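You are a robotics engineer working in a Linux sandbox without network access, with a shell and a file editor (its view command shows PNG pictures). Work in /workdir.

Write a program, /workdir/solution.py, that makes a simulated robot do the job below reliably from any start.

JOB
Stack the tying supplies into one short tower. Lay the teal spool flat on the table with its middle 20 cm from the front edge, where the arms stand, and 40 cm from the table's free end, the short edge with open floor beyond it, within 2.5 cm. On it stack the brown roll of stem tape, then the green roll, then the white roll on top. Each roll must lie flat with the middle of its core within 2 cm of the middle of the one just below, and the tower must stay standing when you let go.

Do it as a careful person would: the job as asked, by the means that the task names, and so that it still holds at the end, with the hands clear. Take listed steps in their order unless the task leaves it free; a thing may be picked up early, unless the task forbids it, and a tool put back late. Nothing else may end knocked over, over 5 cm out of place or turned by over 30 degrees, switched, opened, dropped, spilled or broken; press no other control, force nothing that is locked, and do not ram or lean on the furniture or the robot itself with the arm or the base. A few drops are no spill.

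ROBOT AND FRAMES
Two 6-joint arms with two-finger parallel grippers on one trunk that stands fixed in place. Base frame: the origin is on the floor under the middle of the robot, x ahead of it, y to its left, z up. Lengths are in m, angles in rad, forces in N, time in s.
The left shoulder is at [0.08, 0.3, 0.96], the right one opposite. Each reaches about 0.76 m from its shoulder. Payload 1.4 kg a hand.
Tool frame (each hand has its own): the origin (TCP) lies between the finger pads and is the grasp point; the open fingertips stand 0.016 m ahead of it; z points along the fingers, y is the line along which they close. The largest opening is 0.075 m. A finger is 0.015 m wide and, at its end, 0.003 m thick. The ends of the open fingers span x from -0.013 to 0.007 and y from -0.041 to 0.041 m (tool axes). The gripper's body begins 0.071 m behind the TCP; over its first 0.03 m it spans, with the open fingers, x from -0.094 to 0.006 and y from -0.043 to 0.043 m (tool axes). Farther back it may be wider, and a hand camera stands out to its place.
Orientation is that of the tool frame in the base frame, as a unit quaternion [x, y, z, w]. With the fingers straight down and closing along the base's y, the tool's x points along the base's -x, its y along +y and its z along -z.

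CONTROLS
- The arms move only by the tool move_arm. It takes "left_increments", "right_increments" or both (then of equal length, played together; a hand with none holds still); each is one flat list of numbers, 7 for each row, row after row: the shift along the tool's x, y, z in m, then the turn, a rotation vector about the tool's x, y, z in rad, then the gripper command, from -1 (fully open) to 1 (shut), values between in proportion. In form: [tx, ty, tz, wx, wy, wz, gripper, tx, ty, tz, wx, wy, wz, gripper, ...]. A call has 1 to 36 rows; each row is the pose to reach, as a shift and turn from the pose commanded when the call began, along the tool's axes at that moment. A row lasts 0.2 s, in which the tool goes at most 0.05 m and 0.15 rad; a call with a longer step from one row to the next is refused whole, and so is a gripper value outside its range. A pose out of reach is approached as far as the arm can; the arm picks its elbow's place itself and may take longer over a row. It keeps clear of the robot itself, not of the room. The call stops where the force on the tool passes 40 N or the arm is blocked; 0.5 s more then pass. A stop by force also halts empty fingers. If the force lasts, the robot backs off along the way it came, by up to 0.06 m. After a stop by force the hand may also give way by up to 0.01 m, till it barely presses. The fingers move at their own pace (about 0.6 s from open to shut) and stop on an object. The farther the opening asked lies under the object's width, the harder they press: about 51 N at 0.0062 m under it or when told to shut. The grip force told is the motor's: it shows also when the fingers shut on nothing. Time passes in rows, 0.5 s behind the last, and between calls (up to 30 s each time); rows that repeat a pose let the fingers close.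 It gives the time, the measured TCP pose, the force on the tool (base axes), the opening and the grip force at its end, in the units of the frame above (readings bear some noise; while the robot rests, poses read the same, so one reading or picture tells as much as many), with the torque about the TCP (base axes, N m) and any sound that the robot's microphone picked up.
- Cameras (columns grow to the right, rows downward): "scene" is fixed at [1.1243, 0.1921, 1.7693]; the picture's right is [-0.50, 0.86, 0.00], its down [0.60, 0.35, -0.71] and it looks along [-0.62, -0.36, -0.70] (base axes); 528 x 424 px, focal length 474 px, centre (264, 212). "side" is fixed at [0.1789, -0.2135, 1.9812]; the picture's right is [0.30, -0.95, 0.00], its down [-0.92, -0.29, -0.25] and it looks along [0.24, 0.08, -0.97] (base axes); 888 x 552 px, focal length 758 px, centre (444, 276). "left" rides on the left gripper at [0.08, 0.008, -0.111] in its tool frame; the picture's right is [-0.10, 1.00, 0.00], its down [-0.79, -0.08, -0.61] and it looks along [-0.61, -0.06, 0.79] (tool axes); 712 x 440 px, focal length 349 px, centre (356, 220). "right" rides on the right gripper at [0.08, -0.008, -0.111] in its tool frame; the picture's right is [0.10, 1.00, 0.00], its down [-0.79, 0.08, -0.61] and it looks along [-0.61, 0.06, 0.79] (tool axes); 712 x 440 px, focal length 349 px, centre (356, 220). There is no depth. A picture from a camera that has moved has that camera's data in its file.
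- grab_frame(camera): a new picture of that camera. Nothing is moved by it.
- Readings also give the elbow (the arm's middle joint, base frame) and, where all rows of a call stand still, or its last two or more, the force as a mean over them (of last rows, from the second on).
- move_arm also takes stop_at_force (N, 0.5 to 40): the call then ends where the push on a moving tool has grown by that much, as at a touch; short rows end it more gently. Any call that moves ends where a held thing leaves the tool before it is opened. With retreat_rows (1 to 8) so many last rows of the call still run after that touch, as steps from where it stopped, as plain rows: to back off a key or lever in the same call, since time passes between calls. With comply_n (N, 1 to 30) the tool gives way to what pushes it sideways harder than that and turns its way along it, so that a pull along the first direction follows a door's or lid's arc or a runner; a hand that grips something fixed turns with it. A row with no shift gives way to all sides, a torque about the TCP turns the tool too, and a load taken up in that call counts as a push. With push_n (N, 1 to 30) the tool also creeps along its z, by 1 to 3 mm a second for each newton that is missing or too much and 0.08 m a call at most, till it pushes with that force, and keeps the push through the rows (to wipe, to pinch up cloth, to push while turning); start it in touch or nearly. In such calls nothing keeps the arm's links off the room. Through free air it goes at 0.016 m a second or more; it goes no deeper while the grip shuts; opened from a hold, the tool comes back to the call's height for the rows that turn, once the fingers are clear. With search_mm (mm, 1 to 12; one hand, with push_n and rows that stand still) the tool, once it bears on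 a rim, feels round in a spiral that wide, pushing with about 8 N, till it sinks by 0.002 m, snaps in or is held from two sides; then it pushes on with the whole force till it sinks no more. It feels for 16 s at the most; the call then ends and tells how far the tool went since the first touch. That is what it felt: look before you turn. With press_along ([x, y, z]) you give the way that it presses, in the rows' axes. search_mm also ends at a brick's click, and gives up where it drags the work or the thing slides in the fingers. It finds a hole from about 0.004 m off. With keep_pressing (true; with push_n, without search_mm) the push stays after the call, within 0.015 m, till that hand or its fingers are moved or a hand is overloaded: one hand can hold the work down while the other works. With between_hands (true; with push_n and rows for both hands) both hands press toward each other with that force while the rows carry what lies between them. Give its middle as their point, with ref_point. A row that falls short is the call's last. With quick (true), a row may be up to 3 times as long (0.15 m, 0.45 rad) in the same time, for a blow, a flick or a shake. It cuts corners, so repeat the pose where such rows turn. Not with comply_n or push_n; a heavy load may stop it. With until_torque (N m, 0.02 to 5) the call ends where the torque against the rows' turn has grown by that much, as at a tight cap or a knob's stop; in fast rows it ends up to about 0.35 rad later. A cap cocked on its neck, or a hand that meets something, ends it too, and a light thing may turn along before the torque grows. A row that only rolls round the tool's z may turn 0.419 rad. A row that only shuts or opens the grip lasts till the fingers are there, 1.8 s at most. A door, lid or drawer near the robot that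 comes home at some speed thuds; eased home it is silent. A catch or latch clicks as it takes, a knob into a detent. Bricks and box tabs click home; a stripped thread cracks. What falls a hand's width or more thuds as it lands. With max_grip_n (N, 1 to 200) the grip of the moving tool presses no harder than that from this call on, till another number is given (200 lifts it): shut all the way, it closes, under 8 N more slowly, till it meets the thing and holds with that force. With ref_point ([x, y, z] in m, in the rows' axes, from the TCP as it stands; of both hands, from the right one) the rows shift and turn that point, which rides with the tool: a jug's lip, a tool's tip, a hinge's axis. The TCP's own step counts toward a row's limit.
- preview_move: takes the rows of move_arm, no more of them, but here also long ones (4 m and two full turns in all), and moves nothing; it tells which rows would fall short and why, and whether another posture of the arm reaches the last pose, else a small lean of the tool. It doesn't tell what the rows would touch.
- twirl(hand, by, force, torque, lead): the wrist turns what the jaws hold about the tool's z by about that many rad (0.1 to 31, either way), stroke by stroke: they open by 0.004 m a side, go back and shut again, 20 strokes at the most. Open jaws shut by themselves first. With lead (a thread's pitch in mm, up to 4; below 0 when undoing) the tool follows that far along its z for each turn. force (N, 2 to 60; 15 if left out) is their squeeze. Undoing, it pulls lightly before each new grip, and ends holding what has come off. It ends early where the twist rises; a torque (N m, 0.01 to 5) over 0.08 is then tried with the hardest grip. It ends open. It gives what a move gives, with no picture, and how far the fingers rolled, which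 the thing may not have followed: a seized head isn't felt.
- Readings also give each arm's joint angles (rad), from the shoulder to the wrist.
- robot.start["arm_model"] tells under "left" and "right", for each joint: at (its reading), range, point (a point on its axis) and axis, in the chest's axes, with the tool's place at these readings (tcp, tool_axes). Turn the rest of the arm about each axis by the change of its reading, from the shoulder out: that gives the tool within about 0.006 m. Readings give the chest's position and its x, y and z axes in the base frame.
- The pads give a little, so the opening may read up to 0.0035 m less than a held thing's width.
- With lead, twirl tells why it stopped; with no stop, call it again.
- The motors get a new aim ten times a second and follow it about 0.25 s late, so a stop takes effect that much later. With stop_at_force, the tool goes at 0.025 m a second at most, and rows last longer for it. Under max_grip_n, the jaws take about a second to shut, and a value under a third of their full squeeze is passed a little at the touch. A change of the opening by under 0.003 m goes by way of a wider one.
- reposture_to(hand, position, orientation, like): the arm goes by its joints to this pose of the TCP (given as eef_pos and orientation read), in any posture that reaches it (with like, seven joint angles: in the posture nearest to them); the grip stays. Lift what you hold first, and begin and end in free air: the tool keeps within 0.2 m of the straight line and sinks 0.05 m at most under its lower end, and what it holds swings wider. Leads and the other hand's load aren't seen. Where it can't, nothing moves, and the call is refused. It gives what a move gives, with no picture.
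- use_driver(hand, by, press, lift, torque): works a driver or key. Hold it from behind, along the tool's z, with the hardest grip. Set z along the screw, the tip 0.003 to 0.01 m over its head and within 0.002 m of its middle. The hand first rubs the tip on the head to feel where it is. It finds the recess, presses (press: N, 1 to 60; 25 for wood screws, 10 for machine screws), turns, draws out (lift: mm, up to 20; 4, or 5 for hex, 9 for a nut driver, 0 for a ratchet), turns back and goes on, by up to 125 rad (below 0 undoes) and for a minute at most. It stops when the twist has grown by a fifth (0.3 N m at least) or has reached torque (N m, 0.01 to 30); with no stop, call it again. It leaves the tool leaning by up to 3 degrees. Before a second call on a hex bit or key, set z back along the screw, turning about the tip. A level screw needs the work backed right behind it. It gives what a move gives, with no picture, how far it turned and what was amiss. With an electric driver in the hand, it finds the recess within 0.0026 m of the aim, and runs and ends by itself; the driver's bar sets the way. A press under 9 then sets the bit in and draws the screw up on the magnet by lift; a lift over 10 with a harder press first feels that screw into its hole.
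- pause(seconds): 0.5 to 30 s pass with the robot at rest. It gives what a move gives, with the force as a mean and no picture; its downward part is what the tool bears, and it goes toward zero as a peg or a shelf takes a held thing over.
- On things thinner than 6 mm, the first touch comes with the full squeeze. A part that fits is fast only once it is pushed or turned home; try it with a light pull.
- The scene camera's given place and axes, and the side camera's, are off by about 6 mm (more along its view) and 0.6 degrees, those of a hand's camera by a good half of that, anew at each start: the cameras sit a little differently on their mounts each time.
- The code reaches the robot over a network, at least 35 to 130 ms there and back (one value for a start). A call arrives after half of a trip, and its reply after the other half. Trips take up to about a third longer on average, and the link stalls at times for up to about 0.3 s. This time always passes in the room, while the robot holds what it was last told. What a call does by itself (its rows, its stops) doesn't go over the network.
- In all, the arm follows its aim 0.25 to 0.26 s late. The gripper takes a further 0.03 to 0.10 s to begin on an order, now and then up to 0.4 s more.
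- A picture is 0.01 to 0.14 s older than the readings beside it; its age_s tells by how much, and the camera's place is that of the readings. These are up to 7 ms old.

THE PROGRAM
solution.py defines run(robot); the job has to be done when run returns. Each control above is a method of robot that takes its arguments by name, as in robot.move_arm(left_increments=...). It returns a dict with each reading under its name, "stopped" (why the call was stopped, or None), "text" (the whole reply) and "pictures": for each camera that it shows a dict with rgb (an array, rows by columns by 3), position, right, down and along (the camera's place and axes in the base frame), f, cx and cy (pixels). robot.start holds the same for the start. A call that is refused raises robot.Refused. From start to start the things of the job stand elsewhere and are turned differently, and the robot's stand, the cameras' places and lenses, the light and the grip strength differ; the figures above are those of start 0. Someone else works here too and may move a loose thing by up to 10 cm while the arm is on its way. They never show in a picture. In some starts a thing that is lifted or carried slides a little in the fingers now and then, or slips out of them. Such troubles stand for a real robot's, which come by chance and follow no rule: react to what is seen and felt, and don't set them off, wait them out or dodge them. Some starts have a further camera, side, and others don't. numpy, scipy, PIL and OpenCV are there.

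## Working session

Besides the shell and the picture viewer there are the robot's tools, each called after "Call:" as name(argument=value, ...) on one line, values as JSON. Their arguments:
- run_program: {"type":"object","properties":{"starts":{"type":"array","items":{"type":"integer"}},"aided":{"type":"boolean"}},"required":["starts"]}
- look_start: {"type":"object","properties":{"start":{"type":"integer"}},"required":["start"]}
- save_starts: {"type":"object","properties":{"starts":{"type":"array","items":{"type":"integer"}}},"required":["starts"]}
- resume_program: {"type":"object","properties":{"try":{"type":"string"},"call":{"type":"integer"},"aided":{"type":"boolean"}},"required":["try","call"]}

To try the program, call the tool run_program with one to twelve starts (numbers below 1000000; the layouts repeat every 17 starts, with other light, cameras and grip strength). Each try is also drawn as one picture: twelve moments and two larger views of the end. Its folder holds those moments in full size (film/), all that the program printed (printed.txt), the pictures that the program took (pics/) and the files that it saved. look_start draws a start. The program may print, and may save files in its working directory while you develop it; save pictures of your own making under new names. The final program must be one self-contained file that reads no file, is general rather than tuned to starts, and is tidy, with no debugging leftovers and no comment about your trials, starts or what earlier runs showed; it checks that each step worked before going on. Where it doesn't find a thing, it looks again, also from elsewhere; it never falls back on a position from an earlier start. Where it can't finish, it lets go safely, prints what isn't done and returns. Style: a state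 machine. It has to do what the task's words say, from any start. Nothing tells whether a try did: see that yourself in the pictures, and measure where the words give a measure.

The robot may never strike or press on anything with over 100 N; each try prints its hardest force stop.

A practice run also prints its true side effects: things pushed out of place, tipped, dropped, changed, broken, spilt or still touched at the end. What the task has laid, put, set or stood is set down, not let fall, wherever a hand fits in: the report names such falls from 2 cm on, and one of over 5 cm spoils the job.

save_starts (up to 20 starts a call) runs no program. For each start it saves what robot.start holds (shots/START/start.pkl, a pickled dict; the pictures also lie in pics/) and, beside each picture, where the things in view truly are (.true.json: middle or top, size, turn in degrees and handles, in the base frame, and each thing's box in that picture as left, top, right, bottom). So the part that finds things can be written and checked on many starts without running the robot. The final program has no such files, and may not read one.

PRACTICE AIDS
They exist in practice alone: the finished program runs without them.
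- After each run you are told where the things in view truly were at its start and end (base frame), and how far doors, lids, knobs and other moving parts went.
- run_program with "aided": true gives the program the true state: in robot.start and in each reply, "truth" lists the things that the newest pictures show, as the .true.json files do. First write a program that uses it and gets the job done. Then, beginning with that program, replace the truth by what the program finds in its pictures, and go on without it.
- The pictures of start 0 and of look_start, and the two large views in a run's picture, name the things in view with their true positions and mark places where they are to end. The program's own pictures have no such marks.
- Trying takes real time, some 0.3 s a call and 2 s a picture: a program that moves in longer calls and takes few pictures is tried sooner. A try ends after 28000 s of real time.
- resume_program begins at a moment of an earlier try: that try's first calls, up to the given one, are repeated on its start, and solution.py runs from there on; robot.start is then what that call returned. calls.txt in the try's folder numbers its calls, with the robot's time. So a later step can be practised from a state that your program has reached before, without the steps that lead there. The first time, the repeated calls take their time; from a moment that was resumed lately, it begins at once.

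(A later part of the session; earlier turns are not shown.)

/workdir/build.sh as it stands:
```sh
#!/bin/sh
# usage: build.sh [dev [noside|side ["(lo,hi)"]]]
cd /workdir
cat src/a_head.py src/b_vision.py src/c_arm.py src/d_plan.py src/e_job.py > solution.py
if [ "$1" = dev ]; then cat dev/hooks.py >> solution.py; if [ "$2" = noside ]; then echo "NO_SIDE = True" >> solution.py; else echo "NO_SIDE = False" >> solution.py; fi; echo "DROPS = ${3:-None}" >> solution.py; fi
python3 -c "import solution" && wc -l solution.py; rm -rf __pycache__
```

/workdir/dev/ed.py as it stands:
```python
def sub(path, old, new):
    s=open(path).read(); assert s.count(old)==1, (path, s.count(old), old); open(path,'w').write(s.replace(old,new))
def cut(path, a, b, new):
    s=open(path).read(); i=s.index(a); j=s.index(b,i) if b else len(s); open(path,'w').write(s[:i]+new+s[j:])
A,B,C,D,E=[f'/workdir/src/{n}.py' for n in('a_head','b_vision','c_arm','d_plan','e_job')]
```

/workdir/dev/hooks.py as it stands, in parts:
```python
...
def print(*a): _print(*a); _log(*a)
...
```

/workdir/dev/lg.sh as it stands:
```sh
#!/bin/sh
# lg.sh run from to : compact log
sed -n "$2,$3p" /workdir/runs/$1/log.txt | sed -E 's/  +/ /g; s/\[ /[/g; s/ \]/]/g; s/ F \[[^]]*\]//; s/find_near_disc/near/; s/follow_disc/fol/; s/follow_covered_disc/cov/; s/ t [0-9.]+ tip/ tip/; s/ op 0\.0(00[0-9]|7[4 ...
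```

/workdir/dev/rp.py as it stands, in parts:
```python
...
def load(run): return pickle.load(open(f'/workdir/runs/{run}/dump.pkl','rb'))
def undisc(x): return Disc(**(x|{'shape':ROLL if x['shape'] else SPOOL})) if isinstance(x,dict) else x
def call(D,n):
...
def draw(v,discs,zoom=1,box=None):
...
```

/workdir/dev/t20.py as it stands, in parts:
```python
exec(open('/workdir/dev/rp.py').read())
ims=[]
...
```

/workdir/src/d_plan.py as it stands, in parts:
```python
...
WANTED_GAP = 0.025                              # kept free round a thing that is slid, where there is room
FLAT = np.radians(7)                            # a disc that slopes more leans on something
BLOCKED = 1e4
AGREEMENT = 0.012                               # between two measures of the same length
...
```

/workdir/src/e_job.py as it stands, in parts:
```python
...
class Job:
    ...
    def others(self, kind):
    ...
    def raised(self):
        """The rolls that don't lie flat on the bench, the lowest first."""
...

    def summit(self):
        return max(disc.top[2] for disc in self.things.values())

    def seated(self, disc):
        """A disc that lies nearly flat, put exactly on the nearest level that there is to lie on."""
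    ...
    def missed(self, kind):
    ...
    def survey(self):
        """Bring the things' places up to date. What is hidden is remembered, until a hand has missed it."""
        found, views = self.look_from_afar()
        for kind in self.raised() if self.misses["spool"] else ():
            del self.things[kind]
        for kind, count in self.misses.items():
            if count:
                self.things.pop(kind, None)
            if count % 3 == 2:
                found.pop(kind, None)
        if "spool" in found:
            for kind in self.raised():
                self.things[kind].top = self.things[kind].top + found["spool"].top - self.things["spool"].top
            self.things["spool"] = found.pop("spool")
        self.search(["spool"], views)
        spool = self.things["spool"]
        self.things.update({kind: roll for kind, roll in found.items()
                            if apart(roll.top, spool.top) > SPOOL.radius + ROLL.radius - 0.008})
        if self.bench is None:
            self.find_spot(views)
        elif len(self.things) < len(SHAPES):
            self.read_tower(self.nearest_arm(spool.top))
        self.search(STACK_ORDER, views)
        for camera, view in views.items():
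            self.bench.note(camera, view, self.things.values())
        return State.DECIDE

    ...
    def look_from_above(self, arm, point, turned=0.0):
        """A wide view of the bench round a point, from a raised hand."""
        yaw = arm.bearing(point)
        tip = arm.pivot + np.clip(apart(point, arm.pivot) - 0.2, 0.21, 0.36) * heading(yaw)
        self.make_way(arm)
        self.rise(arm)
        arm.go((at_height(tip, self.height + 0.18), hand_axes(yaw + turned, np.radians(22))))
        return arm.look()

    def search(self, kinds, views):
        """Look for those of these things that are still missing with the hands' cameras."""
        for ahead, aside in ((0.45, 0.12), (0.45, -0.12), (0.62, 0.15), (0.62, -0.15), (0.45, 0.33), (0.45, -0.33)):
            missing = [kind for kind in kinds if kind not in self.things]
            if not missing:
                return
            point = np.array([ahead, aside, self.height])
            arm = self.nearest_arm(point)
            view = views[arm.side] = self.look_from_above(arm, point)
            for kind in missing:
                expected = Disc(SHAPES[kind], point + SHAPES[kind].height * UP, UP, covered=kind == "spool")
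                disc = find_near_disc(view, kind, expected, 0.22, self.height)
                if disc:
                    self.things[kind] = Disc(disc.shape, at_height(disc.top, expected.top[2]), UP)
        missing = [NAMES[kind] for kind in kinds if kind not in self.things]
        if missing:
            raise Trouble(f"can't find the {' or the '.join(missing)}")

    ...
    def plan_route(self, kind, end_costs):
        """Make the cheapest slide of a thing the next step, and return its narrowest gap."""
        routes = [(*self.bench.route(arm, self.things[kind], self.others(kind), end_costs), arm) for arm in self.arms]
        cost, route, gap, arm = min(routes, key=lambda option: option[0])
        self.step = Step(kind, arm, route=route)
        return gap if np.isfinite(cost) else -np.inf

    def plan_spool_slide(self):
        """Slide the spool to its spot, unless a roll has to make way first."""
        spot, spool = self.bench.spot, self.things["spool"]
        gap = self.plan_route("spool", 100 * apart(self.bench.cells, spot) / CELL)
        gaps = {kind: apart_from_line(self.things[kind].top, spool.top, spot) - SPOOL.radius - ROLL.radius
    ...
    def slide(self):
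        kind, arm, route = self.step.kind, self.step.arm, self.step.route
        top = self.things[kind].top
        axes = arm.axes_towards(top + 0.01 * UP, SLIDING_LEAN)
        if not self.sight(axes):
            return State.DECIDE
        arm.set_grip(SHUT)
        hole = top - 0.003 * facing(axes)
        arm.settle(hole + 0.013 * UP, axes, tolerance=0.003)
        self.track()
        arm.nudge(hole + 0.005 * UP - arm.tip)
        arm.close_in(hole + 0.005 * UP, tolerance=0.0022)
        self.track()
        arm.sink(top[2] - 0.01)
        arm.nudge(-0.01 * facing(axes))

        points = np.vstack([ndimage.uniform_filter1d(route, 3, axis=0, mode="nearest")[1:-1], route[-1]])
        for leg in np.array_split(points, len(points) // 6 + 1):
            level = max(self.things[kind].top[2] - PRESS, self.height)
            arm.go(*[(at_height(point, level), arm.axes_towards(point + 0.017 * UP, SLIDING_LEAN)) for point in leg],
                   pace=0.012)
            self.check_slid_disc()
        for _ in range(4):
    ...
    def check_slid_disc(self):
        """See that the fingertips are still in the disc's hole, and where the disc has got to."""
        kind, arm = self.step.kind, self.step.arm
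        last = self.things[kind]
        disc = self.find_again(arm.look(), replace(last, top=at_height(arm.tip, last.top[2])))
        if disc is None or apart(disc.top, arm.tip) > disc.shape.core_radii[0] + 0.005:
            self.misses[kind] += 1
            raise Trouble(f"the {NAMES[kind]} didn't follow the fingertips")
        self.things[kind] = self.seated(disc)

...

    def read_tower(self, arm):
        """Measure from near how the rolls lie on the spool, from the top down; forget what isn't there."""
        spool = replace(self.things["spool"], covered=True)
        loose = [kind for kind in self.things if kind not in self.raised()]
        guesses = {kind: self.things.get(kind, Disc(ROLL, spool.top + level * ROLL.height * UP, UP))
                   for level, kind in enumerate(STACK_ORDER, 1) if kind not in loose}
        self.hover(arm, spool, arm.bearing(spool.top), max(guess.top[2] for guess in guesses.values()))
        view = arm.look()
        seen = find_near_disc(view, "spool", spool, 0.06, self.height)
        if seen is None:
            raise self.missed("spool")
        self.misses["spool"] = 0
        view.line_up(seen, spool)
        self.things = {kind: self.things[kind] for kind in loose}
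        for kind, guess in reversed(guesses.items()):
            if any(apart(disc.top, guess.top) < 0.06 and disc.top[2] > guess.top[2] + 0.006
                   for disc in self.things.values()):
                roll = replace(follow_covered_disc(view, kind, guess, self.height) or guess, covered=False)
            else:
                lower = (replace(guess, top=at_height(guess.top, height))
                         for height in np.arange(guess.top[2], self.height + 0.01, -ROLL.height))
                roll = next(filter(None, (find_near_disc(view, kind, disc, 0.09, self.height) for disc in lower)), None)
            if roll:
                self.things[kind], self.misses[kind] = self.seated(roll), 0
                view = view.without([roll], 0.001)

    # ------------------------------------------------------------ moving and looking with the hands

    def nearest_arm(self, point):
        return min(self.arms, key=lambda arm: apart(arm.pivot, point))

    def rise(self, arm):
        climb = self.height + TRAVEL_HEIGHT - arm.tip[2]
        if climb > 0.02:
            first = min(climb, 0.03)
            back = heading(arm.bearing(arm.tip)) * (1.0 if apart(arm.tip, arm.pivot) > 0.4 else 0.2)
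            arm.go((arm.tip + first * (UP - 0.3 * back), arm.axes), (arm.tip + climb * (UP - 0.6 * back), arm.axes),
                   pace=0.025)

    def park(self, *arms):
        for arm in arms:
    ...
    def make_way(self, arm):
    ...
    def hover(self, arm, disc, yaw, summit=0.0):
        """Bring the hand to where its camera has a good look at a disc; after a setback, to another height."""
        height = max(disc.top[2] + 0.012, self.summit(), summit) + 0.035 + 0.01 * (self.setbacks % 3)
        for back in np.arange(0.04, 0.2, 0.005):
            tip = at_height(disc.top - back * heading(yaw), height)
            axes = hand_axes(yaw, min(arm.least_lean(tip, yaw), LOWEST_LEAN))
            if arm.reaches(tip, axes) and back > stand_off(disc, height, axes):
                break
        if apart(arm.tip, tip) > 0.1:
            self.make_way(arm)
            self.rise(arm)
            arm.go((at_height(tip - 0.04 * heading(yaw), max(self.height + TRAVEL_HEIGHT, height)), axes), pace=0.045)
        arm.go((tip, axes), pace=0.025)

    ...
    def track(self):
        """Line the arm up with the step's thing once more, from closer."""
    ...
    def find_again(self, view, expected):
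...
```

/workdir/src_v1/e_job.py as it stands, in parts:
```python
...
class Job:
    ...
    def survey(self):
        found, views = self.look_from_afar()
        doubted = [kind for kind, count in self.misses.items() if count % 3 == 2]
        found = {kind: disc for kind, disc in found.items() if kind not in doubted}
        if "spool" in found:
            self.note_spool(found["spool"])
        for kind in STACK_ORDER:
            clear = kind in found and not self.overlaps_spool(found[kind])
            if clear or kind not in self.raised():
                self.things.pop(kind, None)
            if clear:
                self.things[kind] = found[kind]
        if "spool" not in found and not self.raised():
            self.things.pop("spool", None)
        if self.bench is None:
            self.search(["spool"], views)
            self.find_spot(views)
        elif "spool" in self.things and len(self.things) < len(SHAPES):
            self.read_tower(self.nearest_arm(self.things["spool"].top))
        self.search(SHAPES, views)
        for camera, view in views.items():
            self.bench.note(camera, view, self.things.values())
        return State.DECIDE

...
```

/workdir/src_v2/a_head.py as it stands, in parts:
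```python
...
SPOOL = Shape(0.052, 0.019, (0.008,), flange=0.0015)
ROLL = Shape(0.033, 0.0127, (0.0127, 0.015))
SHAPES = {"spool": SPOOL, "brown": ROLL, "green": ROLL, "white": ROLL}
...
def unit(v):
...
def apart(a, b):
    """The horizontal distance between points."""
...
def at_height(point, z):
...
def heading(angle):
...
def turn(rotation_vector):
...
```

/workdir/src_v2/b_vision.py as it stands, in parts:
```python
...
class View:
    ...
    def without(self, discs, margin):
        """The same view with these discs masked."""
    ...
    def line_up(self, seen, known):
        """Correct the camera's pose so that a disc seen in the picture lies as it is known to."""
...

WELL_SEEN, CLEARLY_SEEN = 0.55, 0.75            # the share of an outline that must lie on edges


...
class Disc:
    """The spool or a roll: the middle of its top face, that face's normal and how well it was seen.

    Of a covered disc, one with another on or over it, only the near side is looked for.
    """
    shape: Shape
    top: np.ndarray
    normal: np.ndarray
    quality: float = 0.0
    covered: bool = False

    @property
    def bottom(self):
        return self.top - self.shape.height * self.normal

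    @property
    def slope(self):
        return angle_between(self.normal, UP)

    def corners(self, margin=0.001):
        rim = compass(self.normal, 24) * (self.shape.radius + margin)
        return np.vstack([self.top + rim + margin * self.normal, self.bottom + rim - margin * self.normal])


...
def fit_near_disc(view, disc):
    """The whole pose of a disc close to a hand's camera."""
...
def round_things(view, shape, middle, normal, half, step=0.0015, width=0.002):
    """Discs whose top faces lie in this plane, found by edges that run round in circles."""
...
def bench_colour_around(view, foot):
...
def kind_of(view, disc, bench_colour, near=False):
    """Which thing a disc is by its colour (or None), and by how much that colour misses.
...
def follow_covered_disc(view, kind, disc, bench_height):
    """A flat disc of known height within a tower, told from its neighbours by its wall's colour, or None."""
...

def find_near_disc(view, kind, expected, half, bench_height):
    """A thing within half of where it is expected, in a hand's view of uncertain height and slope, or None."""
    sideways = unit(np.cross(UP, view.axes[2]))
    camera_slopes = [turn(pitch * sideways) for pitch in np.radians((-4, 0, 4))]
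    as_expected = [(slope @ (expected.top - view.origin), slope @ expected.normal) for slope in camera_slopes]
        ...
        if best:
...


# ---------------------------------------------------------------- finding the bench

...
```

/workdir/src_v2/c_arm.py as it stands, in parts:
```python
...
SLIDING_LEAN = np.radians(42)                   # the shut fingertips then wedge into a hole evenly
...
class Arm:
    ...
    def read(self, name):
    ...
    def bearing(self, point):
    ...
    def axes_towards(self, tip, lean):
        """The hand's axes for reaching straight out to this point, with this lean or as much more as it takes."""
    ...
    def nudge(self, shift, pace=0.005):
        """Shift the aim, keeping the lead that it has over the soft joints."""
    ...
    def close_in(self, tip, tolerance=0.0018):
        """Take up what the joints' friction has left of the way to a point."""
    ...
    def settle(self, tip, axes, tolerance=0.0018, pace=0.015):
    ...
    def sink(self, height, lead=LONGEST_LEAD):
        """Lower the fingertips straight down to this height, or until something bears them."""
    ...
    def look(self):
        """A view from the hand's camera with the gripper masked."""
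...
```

```bash
cd /workdir && cat > dev/sheet.py <<'EOF'
import sys
exec(open('/workdir/dev/rp.py').read())
# usage: sheet.py out run:call run:call ...   (crops of hand views with expected (red) and found (yellow))
tiles=[]; cache={}
for a in sys.argv[2:]:
    run,n=a.split(':'); D=cache.setdefault(run,None) or load(run); cache[run]=D
    name,v,args,r=call(D,int(n)); e=[x for x in args if isinstance(x,Disc)][0]
    im=draw(v,[e,r])[:300,156:556].copy(); cv2.putText(im,a[-8:],(4,290),0,0.5,(255,255,255),1); tiles.append(im)
while len(tiles)%3: tiles.append(tiles[0]*0)
Image.fromarray(np.vstack([np.hstack(tiles[i:i+3]) for i in range(0,len(tiles),3)])).save(sys.argv[1])
EOF
for s in 222 233; do dev/lg.sh 017_start$s 1 900 150 | grep -B7 "didn't follow" | grep -v "^--" | cut -c1-90; echo; done
```

```text
 l 1 tip [0.4975 -0.0388 0.916] lag [0.4 0.7 5.8]
 l 2 tip [0.4916 -0.0339 0.9071] lag [2.3 -0.6 -3.]
 l 4 tip [0.4877 -0.0369 0.9065] lag [4.8 1.4 -1.1]
 * 23 fol pic 30 d [-0.4 2.7 -3.1] slope 9.4 q 0.90
 l 4 tip [0.4699 -0.0387 0.9051] lag [6.9 -0.3 0.6]
 * 24 fol pic 31 None
 * 25 near pic 31 brown None
Setback in SLIDE: the brown roll didn't follow the fingertips
 l 1 tip [0.5206 0.0131 0.9174] lag [0.6 0.7 6.6]
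 l 3 tip [0.5168 0.0153 0.913] lag [5.4 -2.4 2.3]
 l 4 tip [0.5081 0.0268 0.9112] lag [5.4 -4.9 3.6]
 * 48 fol pic 54 d [3. -2.1 -4.7] slope 10.8 q 0.90
 l 4 tip [0.4908 0.0442 0.9095] lag [8.2 -7.5 6.6]
 * 49 fol pic 55 None
 * 50 near pic 55 green None
Setback in SLIDE: the green roll didn't follow the fingertips

 * 31 fol pic 40 d [-0.7 -1.2 -0.2] slope 0.1 q 0.93
 l 3 tip [0.484 0.0446 0.9174] lag [-0.2 -0.3 6.7]
 l 2 tip [0.4843 0.0449 0.911] lag [0.1 0. 6.8]
 l 3 tip [0.4822 0.0469 0.9087] lag [6.6 -3.2 4.5]
 l 4 tip [0.4738 0.0406 0.9076] lag [9.2 -1.7 4.6]
 * 32 fol pic 41 None
 * 33 near pic 41 green None
Setback in SLIDE: the green roll didn't follow the fingertips
```

```bash
cd /workdir && python3 dev/sheet.py dev/o_drop2.png 017_start227:38 017_start227:43 017_start227:46 017_start227:53 017_start227:60 017_start227:70 017_start222:23 017_start222:24 017_start233:32
```

```text
(no output)
```

View /workdir/dev/o_drop2.png

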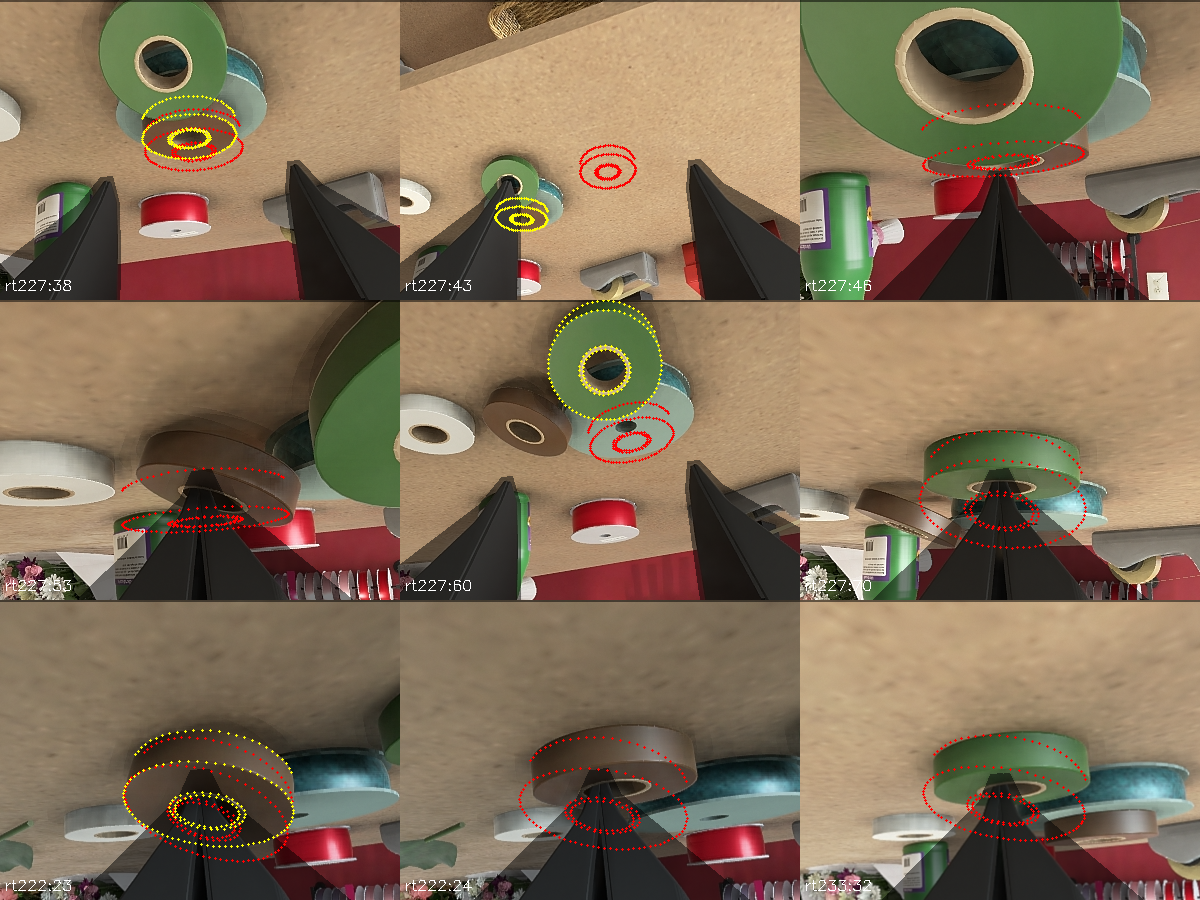

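```bash
cd /workdir && echo "spool quality in inspect:"; grep -h -A4 "== inspect" runs/01[456]_*/log.txt | grep "find_near_disc pic [0-9]* spool" | sed -E 's/.* q //' | sort -n | awk '{a[NR]=$1} END{print NR, a[1],a[2],a[3],a[4],a[5],a[int(NR/2)],a[NR]}'
python3 - <<'EOF'
exec(open('/workdir/dev/ed.py').read())
sub(D, "FLAT = np.radians(7)                            # a disc that slopes more leans on something\n", "")
sub(B, "WELL_SEEN, CLEARLY_SEEN = 0.55, 0.75            # the share of an outline that must lie on edges\n",
 "WELL_SEEN, CLEARLY_SEEN = 0.55, 0.72            # the share of an outline that must lie on edges\nFLAT = np.radians(7)                            # a disc that slopes more leans on something\n")
sub(B, '''    def corners(self, margin=0.001):''', '''    @property
    def summit(self):
        return self.top[2] + self.shape.radius * np.sin(self.slope)

    def corners(self, margin=0.001):''')
cut(B, "def find_near_disc(", "# ---------------------------------------------------------------- finding the bench", '''def near_sightings(view, like, planes, half, bench_height):
    """(merit, kind, disc) for discs like this one near these planes, each a way from the camera and a normal."""
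    roughs = [rough for way, normal in planes for scale in (0.9, 1.0, 1.1)
              for rough in round_things(view, like.shape, view.origin + scale * way, normal, half)]
    sightings = []
    for rough in sorted(roughs, key=lambda disc: -disc.quality)[:10]:
        disc = fit_near_disc(view, replace(rough, covered=like.covered))
        around = bench_colour_around(view, disc.top - (like.top[2] - bench_height) * UP)
        kind, miss = kind_of(view, disc, around, near=True)
        if kind and disc.quality > WELL_SEEN and (disc.shape == ROLL or disc.slope < np.radians(9)):
            sightings.append((disc.quality - 0.1 * miss, kind, disc))
    return sorted(sightings, key=lambda sighting: -sighting[0])


def find_near_disc(view, kind, expected, half, bench_height):
    """A thing within half of where it is expected, in a hand's view of uncertain height and slope, or None."""
    sideways = unit(np.cross(UP, view.axes[2]))
    camera_slopes = [turn(pitch * sideways) for pitch in np.radians((-4, 0, 4))]
    as_expected = [(slope @ (expected.top - view.origin), slope @ expected.normal) for slope in camera_slopes]
    leaning = [(expected.top - view.origin, unit(UP + steepness * way))
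               for steepness in (0.2, 0.4) for way in compass(UP, 8)]
    for planes in (as_expected, leaning) if expected.shape == ROLL and half < 0.1 else (as_expected,):
        for _, seen_kind, disc in near_sightings(view, expected, planes, half, bench_height):
            if seen_kind == kind:
                return disc
    return None


def find_leaning_roll(view, spool):
    """(kind, disc) for a roll that leans on the spool or on the tower, or None."""
    like = Disc(ROLL, spool.top + 0.013 * UP, UP)
    planes = [(like.top + 0.06 * way - view.origin, np.cos(slope) * UP + np.sin(slope) * way)
              for way in compass(UP, 12) for slope in np.radians((20, 35, 50, 65, 80))]
    planes = [(way, normal) for way, normal in planes if unit(way) @ normal < -0.15]
    sightings = near_sightings(view, like, planes, 0.04, spool.bottom[2])
    return next(((kind, disc) for _, kind, disc in sightings if disc.slope > 1.5 * FLAT), None)


''')
sub(E, "        return max(disc.top[2] for disc in self.things.values())", "        return max(disc.summit for disc in self.things.values())")
cut(E, "    def read_tower(self, arm):", "    # ------------------------------------------------------------ moving and looking", '''    def read_tower(self, arm):
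        """Measure from near how the rolls lie on the spool, from the top down; forget what isn't there."""
        spool = self.things["spool"]
        loose = [kind for kind in self.things if kind not in self.raised()]
        guesses = {kind: self.things.get(kind, Disc(ROLL, spool.top + level * ROLL.height * UP, UP))
                   for level, kind in enumerate(STACK_ORDER, 1) if kind not in loose}
        view = self.view_tower(arm)
        self.things = {kind: self.things[kind] for kind in loose}
        kind, roll = find_leaning_roll(view, spool) or (None, None)
        if guesses.pop(kind, None):
            self.things[kind], self.misses[kind] = roll, 0
            view = view.without([roll], 0.001)
        for kind, guess in reversed(guesses.items()):
            if any(apart(disc.top, guess.top) < 0.07 and disc.summit > guess.top[2] + 0.006
                   for disc in self.things.values()):
                roll = replace(follow_covered_disc(view, kind, guess, self.height) or guess, covered=False)
            else:
                lower = (Disc(ROLL, at_height(guess.top, height), UP)
                         for height in np.arange(guess.top[2], self.height + 0.01, -ROLL.height))
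                roll = next(filter(None, (find_near_disc(view, kind, disc, 0.09, self.height) for disc in lower)), None)
            if roll:
                self.things[kind], self.misses[kind] = self.seated(roll), 0
                view = view.without([roll], 0.001)

    def view_tower(self, arm):
        """A near view that is lined up with the spool; from another side where a roll hides the spool."""
        spool = replace(self.things["spool"], covered=True)
        summit = self.summit() if len(self.things) == len(SHAPES) else self.height + 2 * ROLL.radius
        other = next(other for other in self.arms if other is not arm)
        sightings = []
        for arm, turned in ((arm, 0), (other, 0), (arm, 40), (arm, -40)):
            self.hover(arm, spool, arm.bearing(spool.top) + np.radians(turned), summit)
            view = arm.look()
            seen = find_near_disc(view, "spool", spool, 0.06, self.height)
            if seen:
                sightings.append((seen, view))
                if seen.quality > CLEARLY_SEEN:
                    break
        if not sightings:
            raise self.missed("spool")
        self.misses["spool"] = 0
        seen, view = max(sightings, key=lambda sighting: sighting[0].quality)
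        view.line_up(seen, spool)
        return view

''')
# hover: the other arm always makes way
sub(E, '''        if apart(arm.tip, tip) > 0.1:
            self.make_way(arm)
            self.rise(arm)''', '''        self.make_way(arm)
        if apart(arm.tip, tip) > 0.1:
            self.rise(arm)''')
# slide
sub(E, '''        top = self.things[kind].top
        axes = arm.axes_towards(top + 0.01 * UP, SLIDING_LEAN)''', '''        top, normal = self.things[kind].top, self.things[kind].normal
        axes = arm.axes_towards(top + 0.01 * UP, SLIDING_LEAN)''')
sub(E, '''        arm.settle(hole + 0.013 * UP, axes, tolerance=0.003)
        self.track()
        arm.nudge(hole + 0.005 * UP - arm.tip)
        arm.close_in(hole + 0.005 * UP, tolerance=0.0022)
        self.track()
        arm.sink(top[2] - 0.01)
''', '''        arm.settle(hole + 0.013 * normal, axes, tolerance=0.003)
        self.track()
        arm.nudge(hole + 0.005 * normal - arm.tip)
        arm.close_in(hole + 0.005 * normal, tolerance=0.0022)
        self.track()
        arm.nudge(-0.015 * normal)
        arm.sink(top[2] - 0.01)
''')
sub(E, '''        last = self.things[kind]
        disc = self.find_again(arm.look(), replace(last, top=at_height(arm.tip, last.top[2])))
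''', '''        last, view = self.things[kind], arm.look()
        on_bench = Disc(last.shape, at_height(arm.tip, self.height + last.shape.height), UP)
        disc = (self.find_again(view, replace(last, top=at_height(arm.tip, last.top[2])))
                or self.find_again(view, on_bench))
''')
sub(E, '''        """Make the cheapest slide of a thing the next step, and return its narrowest gap."""
        routes = [(*self.bench.route(arm, self.things[kind], self.others(kind), end_costs), arm) for arm in self.arms]
        cost, route, gap, arm = min(routes, key=lambda option: option[0])
''', '''        """Make the cheapest slide of a thing the next step, and return its narrowest gap."""
        disc = self.things[kind]

        def effort(option):
            facing_away = disc.normal @ heading(option[-1].bearing(disc.top))
            return option[0] + 200 * facing_away

        routes = [(*self.bench.route(arm, disc, self.others(kind), end_costs), arm) for arm in self.arms]
        cost, route, gap, arm = min(routes, key=effort)
''')
# search ignores what lies on the spool
sub(E, '''        self.things.update({kind: roll for kind, roll in found.items()
                            if apart(roll.top, spool.top) > SPOOL.radius + ROLL.radius - 0.008})
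''', '''        self.things.update({kind: roll for kind, roll in found.items() if self.clear_of_spool(roll)})
''')
sub(E, '''                if disc:
                    self.things[kind] = Disc(disc.shape''', '''                if disc and (kind == "spool" or self.clear_of_spool(disc)):
                    self.things[kind] = Disc(disc.shape''')
sub(E, '''    def summit(self):
''', '''    def clear_of_spool(self, roll):
        return apart(roll.top, self.things["spool"].top) > SPOOL.radius + ROLL.radius - 0.008

    def summit(self):
''')
sub(E, '''        spool = self.things["spool"]
        self.things.update''', '''        self.things.update''')
sub(E, "self.read_tower(self.nearest_arm(spool.top))", 'self.read_tower(self.nearest_arm(self.things["spool"].top))')
EOF
cat > dev/t21.py <<'EOF'
exec(open('/workdir/dev/rp.py').read())
import time
tiles=[]
for run,n in (('017_start221',14),('017_start224',59),('017_start224',60),('017_start227',38),('017_start227',60),('017_start227',74),('016_start206',27),('017_start232',18),('017_start232',19)):
    D=load(run); name,v,args,r=call(D,n)
    sp=[undisc(c[5][1]) for c in D[1][:n+1] if c[0]=='find_near_disc' and c[5][0]=='spool'][-1]
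    v.open=np.maximum(v.open,0)
    t=time.time(); f=find_leaning_roll(v,sp); print(run,n,f and (f[0],f[1].top,np.degrees(f[1].slope).round(),f[1].quality),round(time.time()-t,2))
# false positives in normal inspections
import glob,os
cnt=0
for p in sorted(glob.glob('/workdir/runs/015_*')+glob.glob('/workdir/runs/016_*')):
    run=os.path.basename(p); D=load(run)
    for n,c in enumerate(D[1]):
        if c[0]=='find_near_disc' and c[5][0]=='spool' and c[5][2]==0.06 and c[6]:
            name,v,args,r=call(D,n); v.line_up(r,args[1]); f=find_leaning_roll(v,args[1]); cnt+=1
            if f: print('FP?',run,n,f[0],f[1].top,np.degrees(f[1].slope).round(),f[1].quality)
print(cnt)
EOF
python3 dev/t21.py
```

```text
spool quality in inspect:
78 0.68 0.71 0.71 0.73 0.73 0.85 0.94
017_start221 14 ('brown', array([ 0.499 , -0.0984,  0.923 ]), np.float64(20.0), np.float64(0.944954128440367)) 2.02
017_start224 59 ('white', array([ 0.5014, -0.0395,  0.9323]), np.float64(42.0), np.float64(0.920863309352518)) 1.93
017_start224 60 ('white', array([ 0.5018, -0.0403,  0.9323]), np.float64(42.0), np.float64(0.916083916083916)) 2.09
017_start227 38 ('green', array([0.5919, 0.0526, 0.9231]), np.float64(28.0), np.float64(0.9609375)) 2.18
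017_start227 60 ('brown', array([ 0.5681, -0.044 ,  0.92  ]), np.float64(24.0), np.float64(0.9700598802395209)) 2.58
017_start227 74 ('brown', array([ 0.6104, -0.0289,  0.9198]), np.float64(20.0), np.float64(0.9401197604790419)) 2.08
016_start206 27 ('green', array([0.4809, 0.0539, 0.9271]), np.float64(30.0), np.float64(0.9263803680981595)) 2.21
017_start232 18 None 2.28
017_start232 19 None 2.91
FP? 016_start206 26 green [0.4809 0.0539 0.9271] 30.0 0.9263803680981595
67
```

```bash
cd /workdir && sed -i 's/WELL_SEEN, CLEARLY_SEEN = 0.55, 0.72  /WELL_SEEN, CLEARLY_SEEN = 0.55, 0.70  /' src/b_vision.py && ./build.sh dev side "(0.025,0.085)"
```

```text
1546 solution.py
```

Call:
run_program(starts=[221,224,227,232,235,236], aided=true)

```text
start 221: the program ran to its end; ended at 425 s after 320 calls; force stops 0; side effects: none; picture: runs/018_start221/film.png
truly, at the start (base frame, m): trim spool middle [0.467, 0.115, 0.91], turned -16.0 degrees; bouquet table top [0.63, -0.1, 0.9], turned -90.0 degrees; stem tape middle [0.417, -0.154, 0.906], turned 16.0 degrees; stem tape middle [0.408, -0.019, 0.906], turned 93.0 degrees; stem tape middle [0.513, -0.162, 0.906], turned 95.0 degrees; aspidistra leaf middle [0.449, -0.395, 0.909], turned -85.0 degrees; leaf shine spray middle [0.652, -0.28, 1.012], turned 110.0 degrees; leaf shine spray trigger middle [0.662, -0.309, 1.08], turned to -0.0 degrees (shut 0.0, open 20.0)
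truly, at the end (base frame, m): trim spool middle [0.562, -0.052, 0.91], turned -31.0 degrees; bouquet table top [0.63, -0.1, 0.9], turned -90.0 degrees; stem tape middle [0.564, -0.052, 0.926], turned 31.0 degrees; stem tape middle [0.573, -0.056, 0.939], turned 73.0 degrees; stem tape middle [0.567, -0.053, 0.952], turned 110.0 degrees; aspidistra leaf middle [0.449, -0.395, 0.909], turned -85.0 degrees; leaf shine spray trigger middle [0.662, -0.309, 1.08], turned to -0.0 degrees (shut 0.0, open 20.0); leaf shine spray middle [0.652, -0.28, 1.012], turned 110.0 degrees
truly, parts that move: leaf shine spray trigger turns from 0 (shut) to 20 (open) degrees: -0 at the start, -0 to -0 on the way, -0 at the end
INJECT brown at 77 mm
Setback in STACK: injected drop
INJECT green at 36 mm
Setback in STACK: injected drop
INJECT white at 38 mm
Setback in STACK: injected drop
Done: the tower stands on its spot.

start 224: the program ran to its end; ended at 704 s after 484 calls; force stops 0; side effects: none; picture: runs/018_start224/film.png
truly, at the start (base frame, m): trim spool middle [0.47, 0.207, 0.91], turned -90.0 degrees; bouquet table top [0.63, -0.05, 0.9], turned -90.0 degrees; stem tape middle [0.437, -0.01, 0.906], turned 72.0 degrees; stem tape middle [0.458, 0.085, 0.906], turned 174.0 degrees; stem tape middle [0.52, -0.103, 0.906], turned -90.0 degrees; aspidistra leaf middle [0.487, -0.308, 0.909], turned -85.0 degrees; leaf shine spray middle [0.69, -0.193, 1.012], turned 110.0 degrees; leaf shine spray trigger middle [0.7, -0.222, 1.08], turned to -0.0 degrees (shut 0.0, open 20.0)
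truly, at the end (base frame, m): trim spool middle [0.557, 0.006, 0.91], turned -114.0 degrees; bouquet table top [0.63, -0.05, 0.9], turned -90.0 degrees; stem tape middle [0.558, 0.006, 0.926], turned 65.0 degrees; stem tape middle [0.559, 0.007, 0.939], turned 172.0 degrees; stem tape middle [0.558, 0.007, 0.952], turned -80.0 degrees; aspidistra leaf middle [0.487, -0.308, 0.909], turned -85.0 degrees
truly, parts that move: leaf shine spray trigger turns from 0 (shut) to 20 (open) degrees: -0 at the start, -0 to -0 on the way, -0 at the end
Setback in SLIDE: the spool isn't where it was
Setback in STACK: the left arm fell short: stopped in row 3 (left hand): the held thing left the tool; the commanded pose is now the measured one
Setback in STACK: the left arm fell short: stopped in row 3 (left hand): the held thing left the tool; the commanded pose is now the measured one
INJECT brown at 69 mm
Setback in STACK: injected drop
Setback in SLIDE: the brown roll isn't where it was
INJECT green at 30 mm
Setback in STACK: injected drop
INJECT white at 41 mm
Setback in STACK: injected drop
Setback in PICK: the white roll isn't where it was
Setback in SLIDE: the white roll isn't where it was
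Setback in SURVEY: the left arm fell short: its aim is out of reach
Done: the tower stands on its spot.

start 227: the program ran to its end; ended at 465 s after 336 calls; force stops 0; side effects: stem tape is still touched; picture: runs/018_start227/film.png
truly, at the start (base frame, m): trim spool middle [0.506, 0.213, 0.91], turned -4.0 degrees; bouquet table top [0.73, 0.0, 0.9], turned -90.0 degrees; stem tape middle [0.501, -0.008, 0.906], turned -158.0 degrees; stem tape middle [0.545, 0.088, 0.906], turned 82.0 degrees; stem tape middle [0.589, -0.09, 0.906], turned -90.0 degrees; aspidistra leaf middle [0.556, -0.295, 0.909], turned -85.0 degrees; leaf shine spray middle [0.759, -0.18, 1.012], turned 110.0 degrees; leaf shine spray trigger middle [0.769, -0.209, 1.08], turned to -0.0 degrees (shut 0.0, open 20.0)
truly, at the end (base frame, m): trim spool middle [0.662, 0.051, 0.91], turned -12.0 degrees; bouquet table top [0.73, 0.0, 0.9], turned -90.0 degrees; stem tape middle [0.665, 0.047, 0.926], turned -125.0 degrees; stem tape middle [0.676, 0.038, 0.939], turned 80.0 degrees; stem tape middle [0.283, 0.49, 1.016], turned -15.0 degrees; aspidistra leaf middle [0.556, -0.295, 0.909], turned -85.0 degrees
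truly, parts that move: leaf shine spray trigger turns from 0 (shut) to 20 (open) degrees: -0 at the start, -0 to -0 on the way, -0 at the end
INJECT brown at 76 mm
Setback in STACK: injected drop
Setback in PICK: the brown roll isn't where it was
INJECT green at 62 mm
Setback in STACK: injected drop
INJECT white at 27 mm
Setback in STACK: injected drop
Setback in SLIDE: the white roll isn't where it was
Not done: the brown roll isn't stacked; the green roll isn't stacked; the white roll isn't stacked.

start 232: the program ran to its end; ended at 495 s after 359 calls; force stops 0; side effects: none; picture: runs/018_start232/film.png
truly, at the start (base frame, m): trim spool middle [0.376, 0.158, 0.91], turned -93.0 degrees; bouquet table top [0.58, -0.05, 0.9], turned -90.0 degrees; stem tape middle [0.37, -0.064, 0.906], turned -26.0 degrees; stem tape middle [0.406, 0.05, 0.906], turned 97.0 degrees; stem tape middle [0.47, -0.103, 0.906], turned -90.0 degrees; aspidistra leaf middle [0.437, -0.308, 0.909], turned -85.0 degrees
truly, at the end (base frame, m): trim spool middle [0.506, -0.002, 0.91], turned -110.0 degrees; bouquet table top [0.58, -0.05, 0.9], turned -90.0 degrees; stem tape middle [0.507, -0.002, 0.926], turned -46.0 degrees; stem tape middle [0.51, -0.001, 0.939], turned 97.0 degrees; stem tape middle [0.51, 0.001, 0.952], turned -76.0 degrees; aspidistra leaf middle [0.437, -0.308, 0.909], turned -85.0 degrees; leaf shine spray trigger middle [0.65, -0.222, 1.08], turned to -0.0 degrees (shut 0.0, open 20.0)
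truly, parts that move: leaf shine spray trigger turns from 0 (shut) to 20 (open) degrees: -0 at the start, -0 to -0 on the way, -0 at the end
Setback in SLIDE: the spool isn't where it was
INJECT brown at 34 mm
Setback in STACK: injected drop
INJECT green at 56 mm
Setback in STACK: injected drop
Setback in SURVEY: can't find the green roll
INJECT white at 62 mm
Setback in STACK: injected drop
Done: the tower stands on its spot.

start 235: the program ran to its end; ended at 398 s after 305 calls; force stops 0; side effects: none; picture: runs/018_start235/film.png
truly, at the start (base frame, m): trim spool middle [0.42, 0.21, 0.91], turned -90.0 degrees; bouquet table top [0.58, -0.05, 0.9], turned -90.0 degrees; stem tape middle [0.39, -0.03, 0.906], turned -90.0 degrees; stem tape middle [0.398, 0.064, 0.906], turned -93.0 degrees; stem tape middle [0.47, -0.1, 0.906], turned -90.0 degrees; aspidistra leaf middle [0.437, -0.305, 0.909], turned -85.0 degrees
truly, at the end (base frame, m): trim spool middle [0.513, 0.0, 0.91], turned -107.0 degrees; bouquet table top [0.58, -0.05, 0.9], turned -90.0 degrees; stem tape middle [0.516, 0.001, 0.926], turned -92.0 degrees; stem tape middle [0.522, 0.005, 0.939], turned -83.0 degrees; stem tape middle [0.519, 0.003, 0.952], turned -84.0 degrees; aspidistra leaf middle [0.437, -0.305, 0.909], turned -85.0 degrees
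truly, parts that move: leaf shine spray trigger turns from 0 (shut) to 20 (open) degrees: -0 at the start, -0 to -0 on the way, -0 at the end
Setback in PICK: the brown roll isn't where it was
INJECT brown at 45 mm
Setback in STACK: injected drop
INJECT green at 55 mm
Setback in STACK: injected drop
INJECT white at 29 mm
Setback in STACK: injected drop
Done: the tower stands on its spot.

start 236: the program ran to its end; ended at 433 s after 330 calls; force stops 0; side effects: none; picture: runs/018_start236/film.png
truly, at the start (base frame, m): trim spool middle [0.484, 0.131, 0.91], turned 175.0 degrees; bouquet table top [0.63, -0.1, 0.9], turned -90.0 degrees; stem tape middle [0.431, -0.114, 0.906], turned -73.0 degrees; stem tape middle [0.427, -0.01, 0.906], turned 136.0 degrees; stem tape middle [0.52, -0.156, 0.906], turned -90.0 degrees; aspidistra leaf middle [0.487, -0.361, 0.909], turned -85.0 degrees; leaf shine spray middle [0.69, -0.246, 1.012], turned 110.0 degrees; leaf shine spray trigger middle [0.7, -0.275, 1.08], turned to -0.0 degrees (shut 0.0, open 20.0)
truly, at the end (base frame, m): trim spool middle [0.563, -0.047, 0.91], turned 162.0 degrees; bouquet table top [0.63, -0.1, 0.9], turned -90.0 degrees; stem tape middle [0.563, -0.048, 0.926], turned -68.0 degrees; stem tape middle [0.565, -0.048, 0.939], turned 121.0 degrees; stem tape middle [0.567, -0.048, 0.952], turned -83.0 degrees; aspidistra leaf middle [0.487, -0.361, 0.909], turned -85.0 degrees
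truly, parts that move: leaf shine spray trigger turns from 0 (shut) to 20 (open) degrees: -0 at the start, -0 to -0 on the way, -0 at the end
Setback in PICK: the brown roll isn't where it was
INJECT brown at 78 mm
Setback in STACK: injected drop
INJECT green at 51 mm
Setback in STACK: injected drop
INJECT white at 73 mm
Setback in STACK: injected drop
Done: the tower stands on its spot.
```

```bash
cd /workdir && n=$(grep -n "INJECT white" runs/018_start227/log.txt | cut -d: -f1); dev/lg.sh 018_start227 $n 900 250 | sed -E "s/spot .*//" | cut -c1-230 | head -90
```

```text
INJECT white at 27 mm
 l 2 tip [0.6288 0.0466 0.9657] lag [-1.9 0.7 2.6]
Setback in STACK: injected drop
== recover ('white', 'left') t 329.6
 l 2 tip [0.6289 0.0466 0.9657] lag [-1.8 0.7 2.6]
 l 3 tip [0.6111 0.0546 0.9969] lag [1. -0.4 -3.1]
== survey ('white', 'left') t 331.8
 l 12 tip [0.2698 0.4769 1.0116] lag [2.9 3.5 -3.4]
 l 10 tip [0.5112 0.1014 1.0149] lag [-3.3 1.6 3.9]
 l 2 tip [0.5517 0.0856 1.0168] lag [0.5 1.9 5.8]
 * 69 near pic 78 spool d [4.5 -9.2 -2.3] slope 1.1 q 0.94
 * 70 cov pic 78 green None
 * 71 cov pic 78 brown None
 things {'spool': ([0.6472, 0.0414, 0.919], 0.0), 'white': ([0.6148, 0.0509, 0.9502], 40.6), 'green': ([0.6567, 0.0298, 0.9444], 0.0), 'brown': ([0.651, 0.0372, 0.9317], 0.0)} 
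== decide ('white', 'left') t 340.2
 route white [[0.615, 0.053], [0.605, 0.058], [0.595, 0.063], [0.585, 0.068], [0.576, 0.073], [0.566, 0.078], [0.556, 0.083], [0.551, 0.083], [0.546, 0.083], [0.541, 0.088]] [0.5406 0.088 0.9]
== slide ('white', 'left') t 340.2
 l 1 tip [0.5669 0.0752 1.02] lag [-2.3 3.9 3.4]
 * 72 near pic 79 white d [5.4 -8.7 0.5] slope 1.4 q 0.95
 l 2 tip [0.5611 0.0815 1.0155] lag [-0.8 1.6 0.7]
 l 5 tip [0.6017 0.0593 0.9624] lag [-2.8 3.4 2.4]
 l 1 tip [0.6066 0.0551 0.9599] lag [0.2 1.7 1.6]
 * 73 fol pic 80 d [-0. 4.1 -2.1] slope 0.7 q 0.93
 l 2 tip [0.6074 0.0524 0.9491] lag [-1.6 0.5 -3.3]
 l 1 tip [0.6095 0.0527 0.9575] lag [-0.7 0.1 1.7]
 l 1 tip [0.6096 0.0529 0.9575] lag [-0.3 -0.3 4.2]
 l 1 tip [0.6096 0.0532 0.9517] lag [-0. -0.5 0.9]
 * 74 fol pic 81 d [0.9 2.8 -0.9] slope 0.3 q 0.93
 l 3 tip [0.6162 0.0469 0.9507] lag [-1.3 0.3 10.3]
 l 2 tip [0.6167 0.0466 0.9375] lag [-0.8 0. 4.8]
 l 2 tip [0.6077 0.0497 0.9257] lag [-0.7 -1. -7.]
 l 5 tip [0.5637 0.0775 0.9226] lag [-1.9 -0.4 -8.6]
 * 75 fol pic 82 d [-0.6 0. -9.5] slope 7.3 q 0.88
 l 5 tip [0.5386 0.0878 0.913] lag [-1.9 -0.3 -8.7]
 * 76 fol pic 83 d [-0.2 -0.1 -9.4] slope 0.1 q 0.90
 l 4 tip [0.5319 0.0904 0.9305] lag [-2.1 0.6 -12.5]
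 l 2 tip [0.5315 0.0908 0.9321] lag [-2.5 1. -10.9] op 0.0069
== survey ('white', 'left') t 369.0
 l 3 tip [0.4942 0.1069 0.9947] lag [-0.1 -0.4 -5.3] op 0.0069
 l 10 tip [0.2656 0.4736 1.0131] lag [-1.3 0.1 -1.9] op 0.0072
 things {'spool': ([0.6554, 0.0383, 0.919], 0.0), 'white': ([0.5466, 0.0846, 0.9313], 34.2), 'green': ([0.6648, 0.0268, 0.9444], 0.0), 'brown': ([0.6591, 0.0341, 0.9317], 0.0)} 
== decide ('white', 'left') t 373.3
 route white [[0.546, 0.083], [0.541, 0.078], [0.536, 0.073], [0.53, 0.068], [0.525, 0.063]] [0.5255 0.0631 0.9]
== slide ('white', 'left') t 373.3
 l 10 tip [0.4728 0.1196 0.9994] lag [-0.6 2.7 -0.6] op 0.0074
 l 2 tip [0.5083 0.1023 0.9958] lag [-1.7 1.5 1.] op 0.0075
 * 77 near pic 86 white None
Setback in SLIDE: the white roll isn't where it was
== recover ('white', 'left') t 379.4
== survey ('white', 'left') t 379.4
 l 10 tip [0.2677 0.473 1.0118] lag [0.9 -0.5 -3.2] op 0.0076
 l 10 tip [0.508 0.1025 1.0221] lag [-0.9 -0.2 1.1] op 0.0079
 l 2 tip [0.5464 0.0885 1.0196] lag [0.9 1.9 -1.4] op 0.008
 * 78 near pic 89 spool d [-10.7 -2.3 2.1] slope 0.6 q 0.81
 * 79 near pic 89 white None
 * 80 near pic 89 white None
 * 81 near pic 89 white None
 * 82 near pic 89 white None
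 * 83 near pic 89 green None
 * 84 near pic 89 green None
 * 85 near pic 89 green None
 * 86 near pic 89 brown None
 * 87 near pic 89 brown None
 l 9 tip [0.2707 0.2048 1.08] lag [2.3 1. 0.] op 0.0101
 * 88 near pic 90 brown d [-130. 63.2 34.2] slope 5.0 q 0.74
 * 89 near pic 90 green None
 * 90 near pic 90 white None
 l 10 tip [0.2655 0.4726 1.0149] lag [-1.3 -0.8 -0.1] op 0.0107
 r 10 tip [0.2689 -0.2058 1.0799] lag [0.5 -2. -0.1]
 * 91 near pic 91 green d [213.4 145.5 13.7] slope 2.2 q 0.82
 * 92 near pic 91 white d [156.5 119.2 20.9] slope 9.1 q 0.63
 r 10 tip [0.2654 -0.4722 1.0148] lag [-1.4 1.4 -0.2]
 l 9 tip [0.406 0.2058 1.0799] lag [-1.8 -1. -0.1] op 0.0113
 * 93 near pic 92 green d [30.1 -130.5 45.6] slope 2.3 q 0.88
 * 94 near pic 92 white None
 l 9 tip [0.2666 0.4722 1.0139] lag [-0.2 -1.2 -1.1] op 0.0119
 r 9 tip [0.4087 -0.206 1.0831] lag [1. 0.9 3.1]
 * 95 near pic 93 green d [214.4 -37.5 -61.2] slope 10.6 q 0.55
 * 96 near pic 93 white None
 r 9 tip [0.2658 -0.4751 1.015] lag [-1. -1.5 0.]
 l 6 tip [0.2696 0.3182 1.078] lag [0.2 2.2 -2.] op 0.0122
 * 97 near pic 94 white None
 l 6 tip [0.2662 0.4722 1.0171] lag [-0.6 -1.2 2.1] op 0.0122
 r 6 tip [0.2698 -0.3175 1.0782] lag [0.4 -1.3 -1.8]
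 * 98 near pic 95 white d [134.6 106. 59.4] slope 2.4 q 0.60
 things {'spool': ([0.6554, 0.0383, 0.919], 0.0), 'brown': ([0.32, 0.1832, 0.9127], 0.0), 'green': ([0.8344, -0.1875, 0.9127], 0.0), 'white': ([0.5846, -0.224, 0.9127], 0.0)} 
== decide ('white', 'left') t 453.0
 grip yaw off -0 lean 47
== pick ('brown', 'left') t 453.0
 r 6 tip [0.2656 -0.4724 1.0169] lag [-1.2 1.2 1.9]
```

```bash
cd /workdir && dev/lg.sh 018_start224 1 900 130 | grep -B7 -A5 "^Setback in STACK: the left" | cut -c1-120;  dev/lg.sh 018_start224 1 900 220 | grep -B6 -A3 "^Setback in SURVEY"
```

```text
 l 1 tip [0.4264 -0.012 0.908] lag [-0.1 2.4 2.6]
 * 15 fol pic 21 d [-0.4 -0.3 0.6] slope 0.1 q 0.93
 l 2 tip [0.4281 -0.0131 0.9048] lag [1.3 1.1 6.6]
 l 1 tip [0.4288 -0.0136 0.9025] lag [1.9 0.5 8.2]
 l 2 tip [0.4289 -0.0143 0.9019] lag [2. -0.1 7.7] op 0.0647
== stack ('brown', 'left') t 79.8
 l 3 tip [0.429 -0.0125 0.9267] lag [0.1 1.8 -7.1] op 0.0366 stopped in row 3 (left hand): the held thing left the tool;
Setback in STACK: the left arm fell short: stopped in row 3 (left hand): the held thing left the tool; the commanded pos
== recover ('brown', 'left') t 81.8
 l 2 tip [0.4304 -0.0131 0.9271] lag [1.4 -0.7 0.4]
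 l 5 tip [0.4003 0.0121 0.9983] lag [3.3 -3. -1.7]
== survey ('brown', 'left') t 84.8
 l 12 tip [0.2658 0.4755 1.013] lag [-0.9 1.8 -2.]
--
 l 2 tip [0.4256 -0.0101 0.9084] lag [1. 1.6 2.]
 * 18 fol pic 26 d [-0.6 -0.4 -0.] slope 0.2 q 0.91
 l 2 tip [0.4277 -0.0118 0.9069] lag [2.5 -0.5 8.1]
 l 2 tip [0.4272 -0.0116 0.9019] lag [2. -0.3 9.2]
 l 2 tip [0.428 -0.0129 0.9018] lag [2.8 -1.7 9.1] op 0.0645
== stack ('brown', 'left') t 102.8
 l 3 tip [0.428 -0.0105 0.9257] lag [-0. 2.4 -8.2] op 0.0373 stopped in row 3 (left hand): the held thing left the tool;
Setback in STACK: the left arm fell short: stopped in row 3 (left hand): the held thing left the tool; the commanded pos
== recover ('brown', 'left') t 104.8
 l 2 tip [0.4278 -0.0107 0.9257] lag [-0.2 -0.2 -0.]
 l 5 tip [0.3941 0.0182 0.9926] lag [0.3 0.2 -7.4]
== survey ('brown', 'left') t 107.6
 l 12 tip [0.2639 0.4714 1.014] lag [-2.9 -2.3 -1.]
 * 121 near pic 122 white d [112.9 -93.2 -0.8] slope 3.1 q 0.60
 l 10 tip [0.2678 0.4745 1.0188] lag [1. 0.9 3.8]
 r 10 tip [0.2675 -0.2051 1.0787] lag [-0.9 -1.3 -1.3]
 * 122 near pic 123 white d [91.7 138.5 23.9] slope 1.4 q 0.55
 r 10 tip [0.2658 -0.4724 1.0142] lag [-0.9 1.1 -0.8]
 l 9 tip [0.3978 0.2261 1.0779] lag [-9.8 19.2 -2.1] op 0.0748 left hand out of reach, approached as far as the arm can: row 9 (row 9: joint 4 at its end (1 is at the shoulder); short by 0.02 m and 0.07 rad)
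Setback in SURVEY: the left arm fell short: its aim is out of reach
== recover ('white', 'left') t 616.5
== survey ('white', 'left') t 616.5
 l 8 tip [0.268 0.4715 1.0144] lag [1.3 -2.1 -0.6]
```

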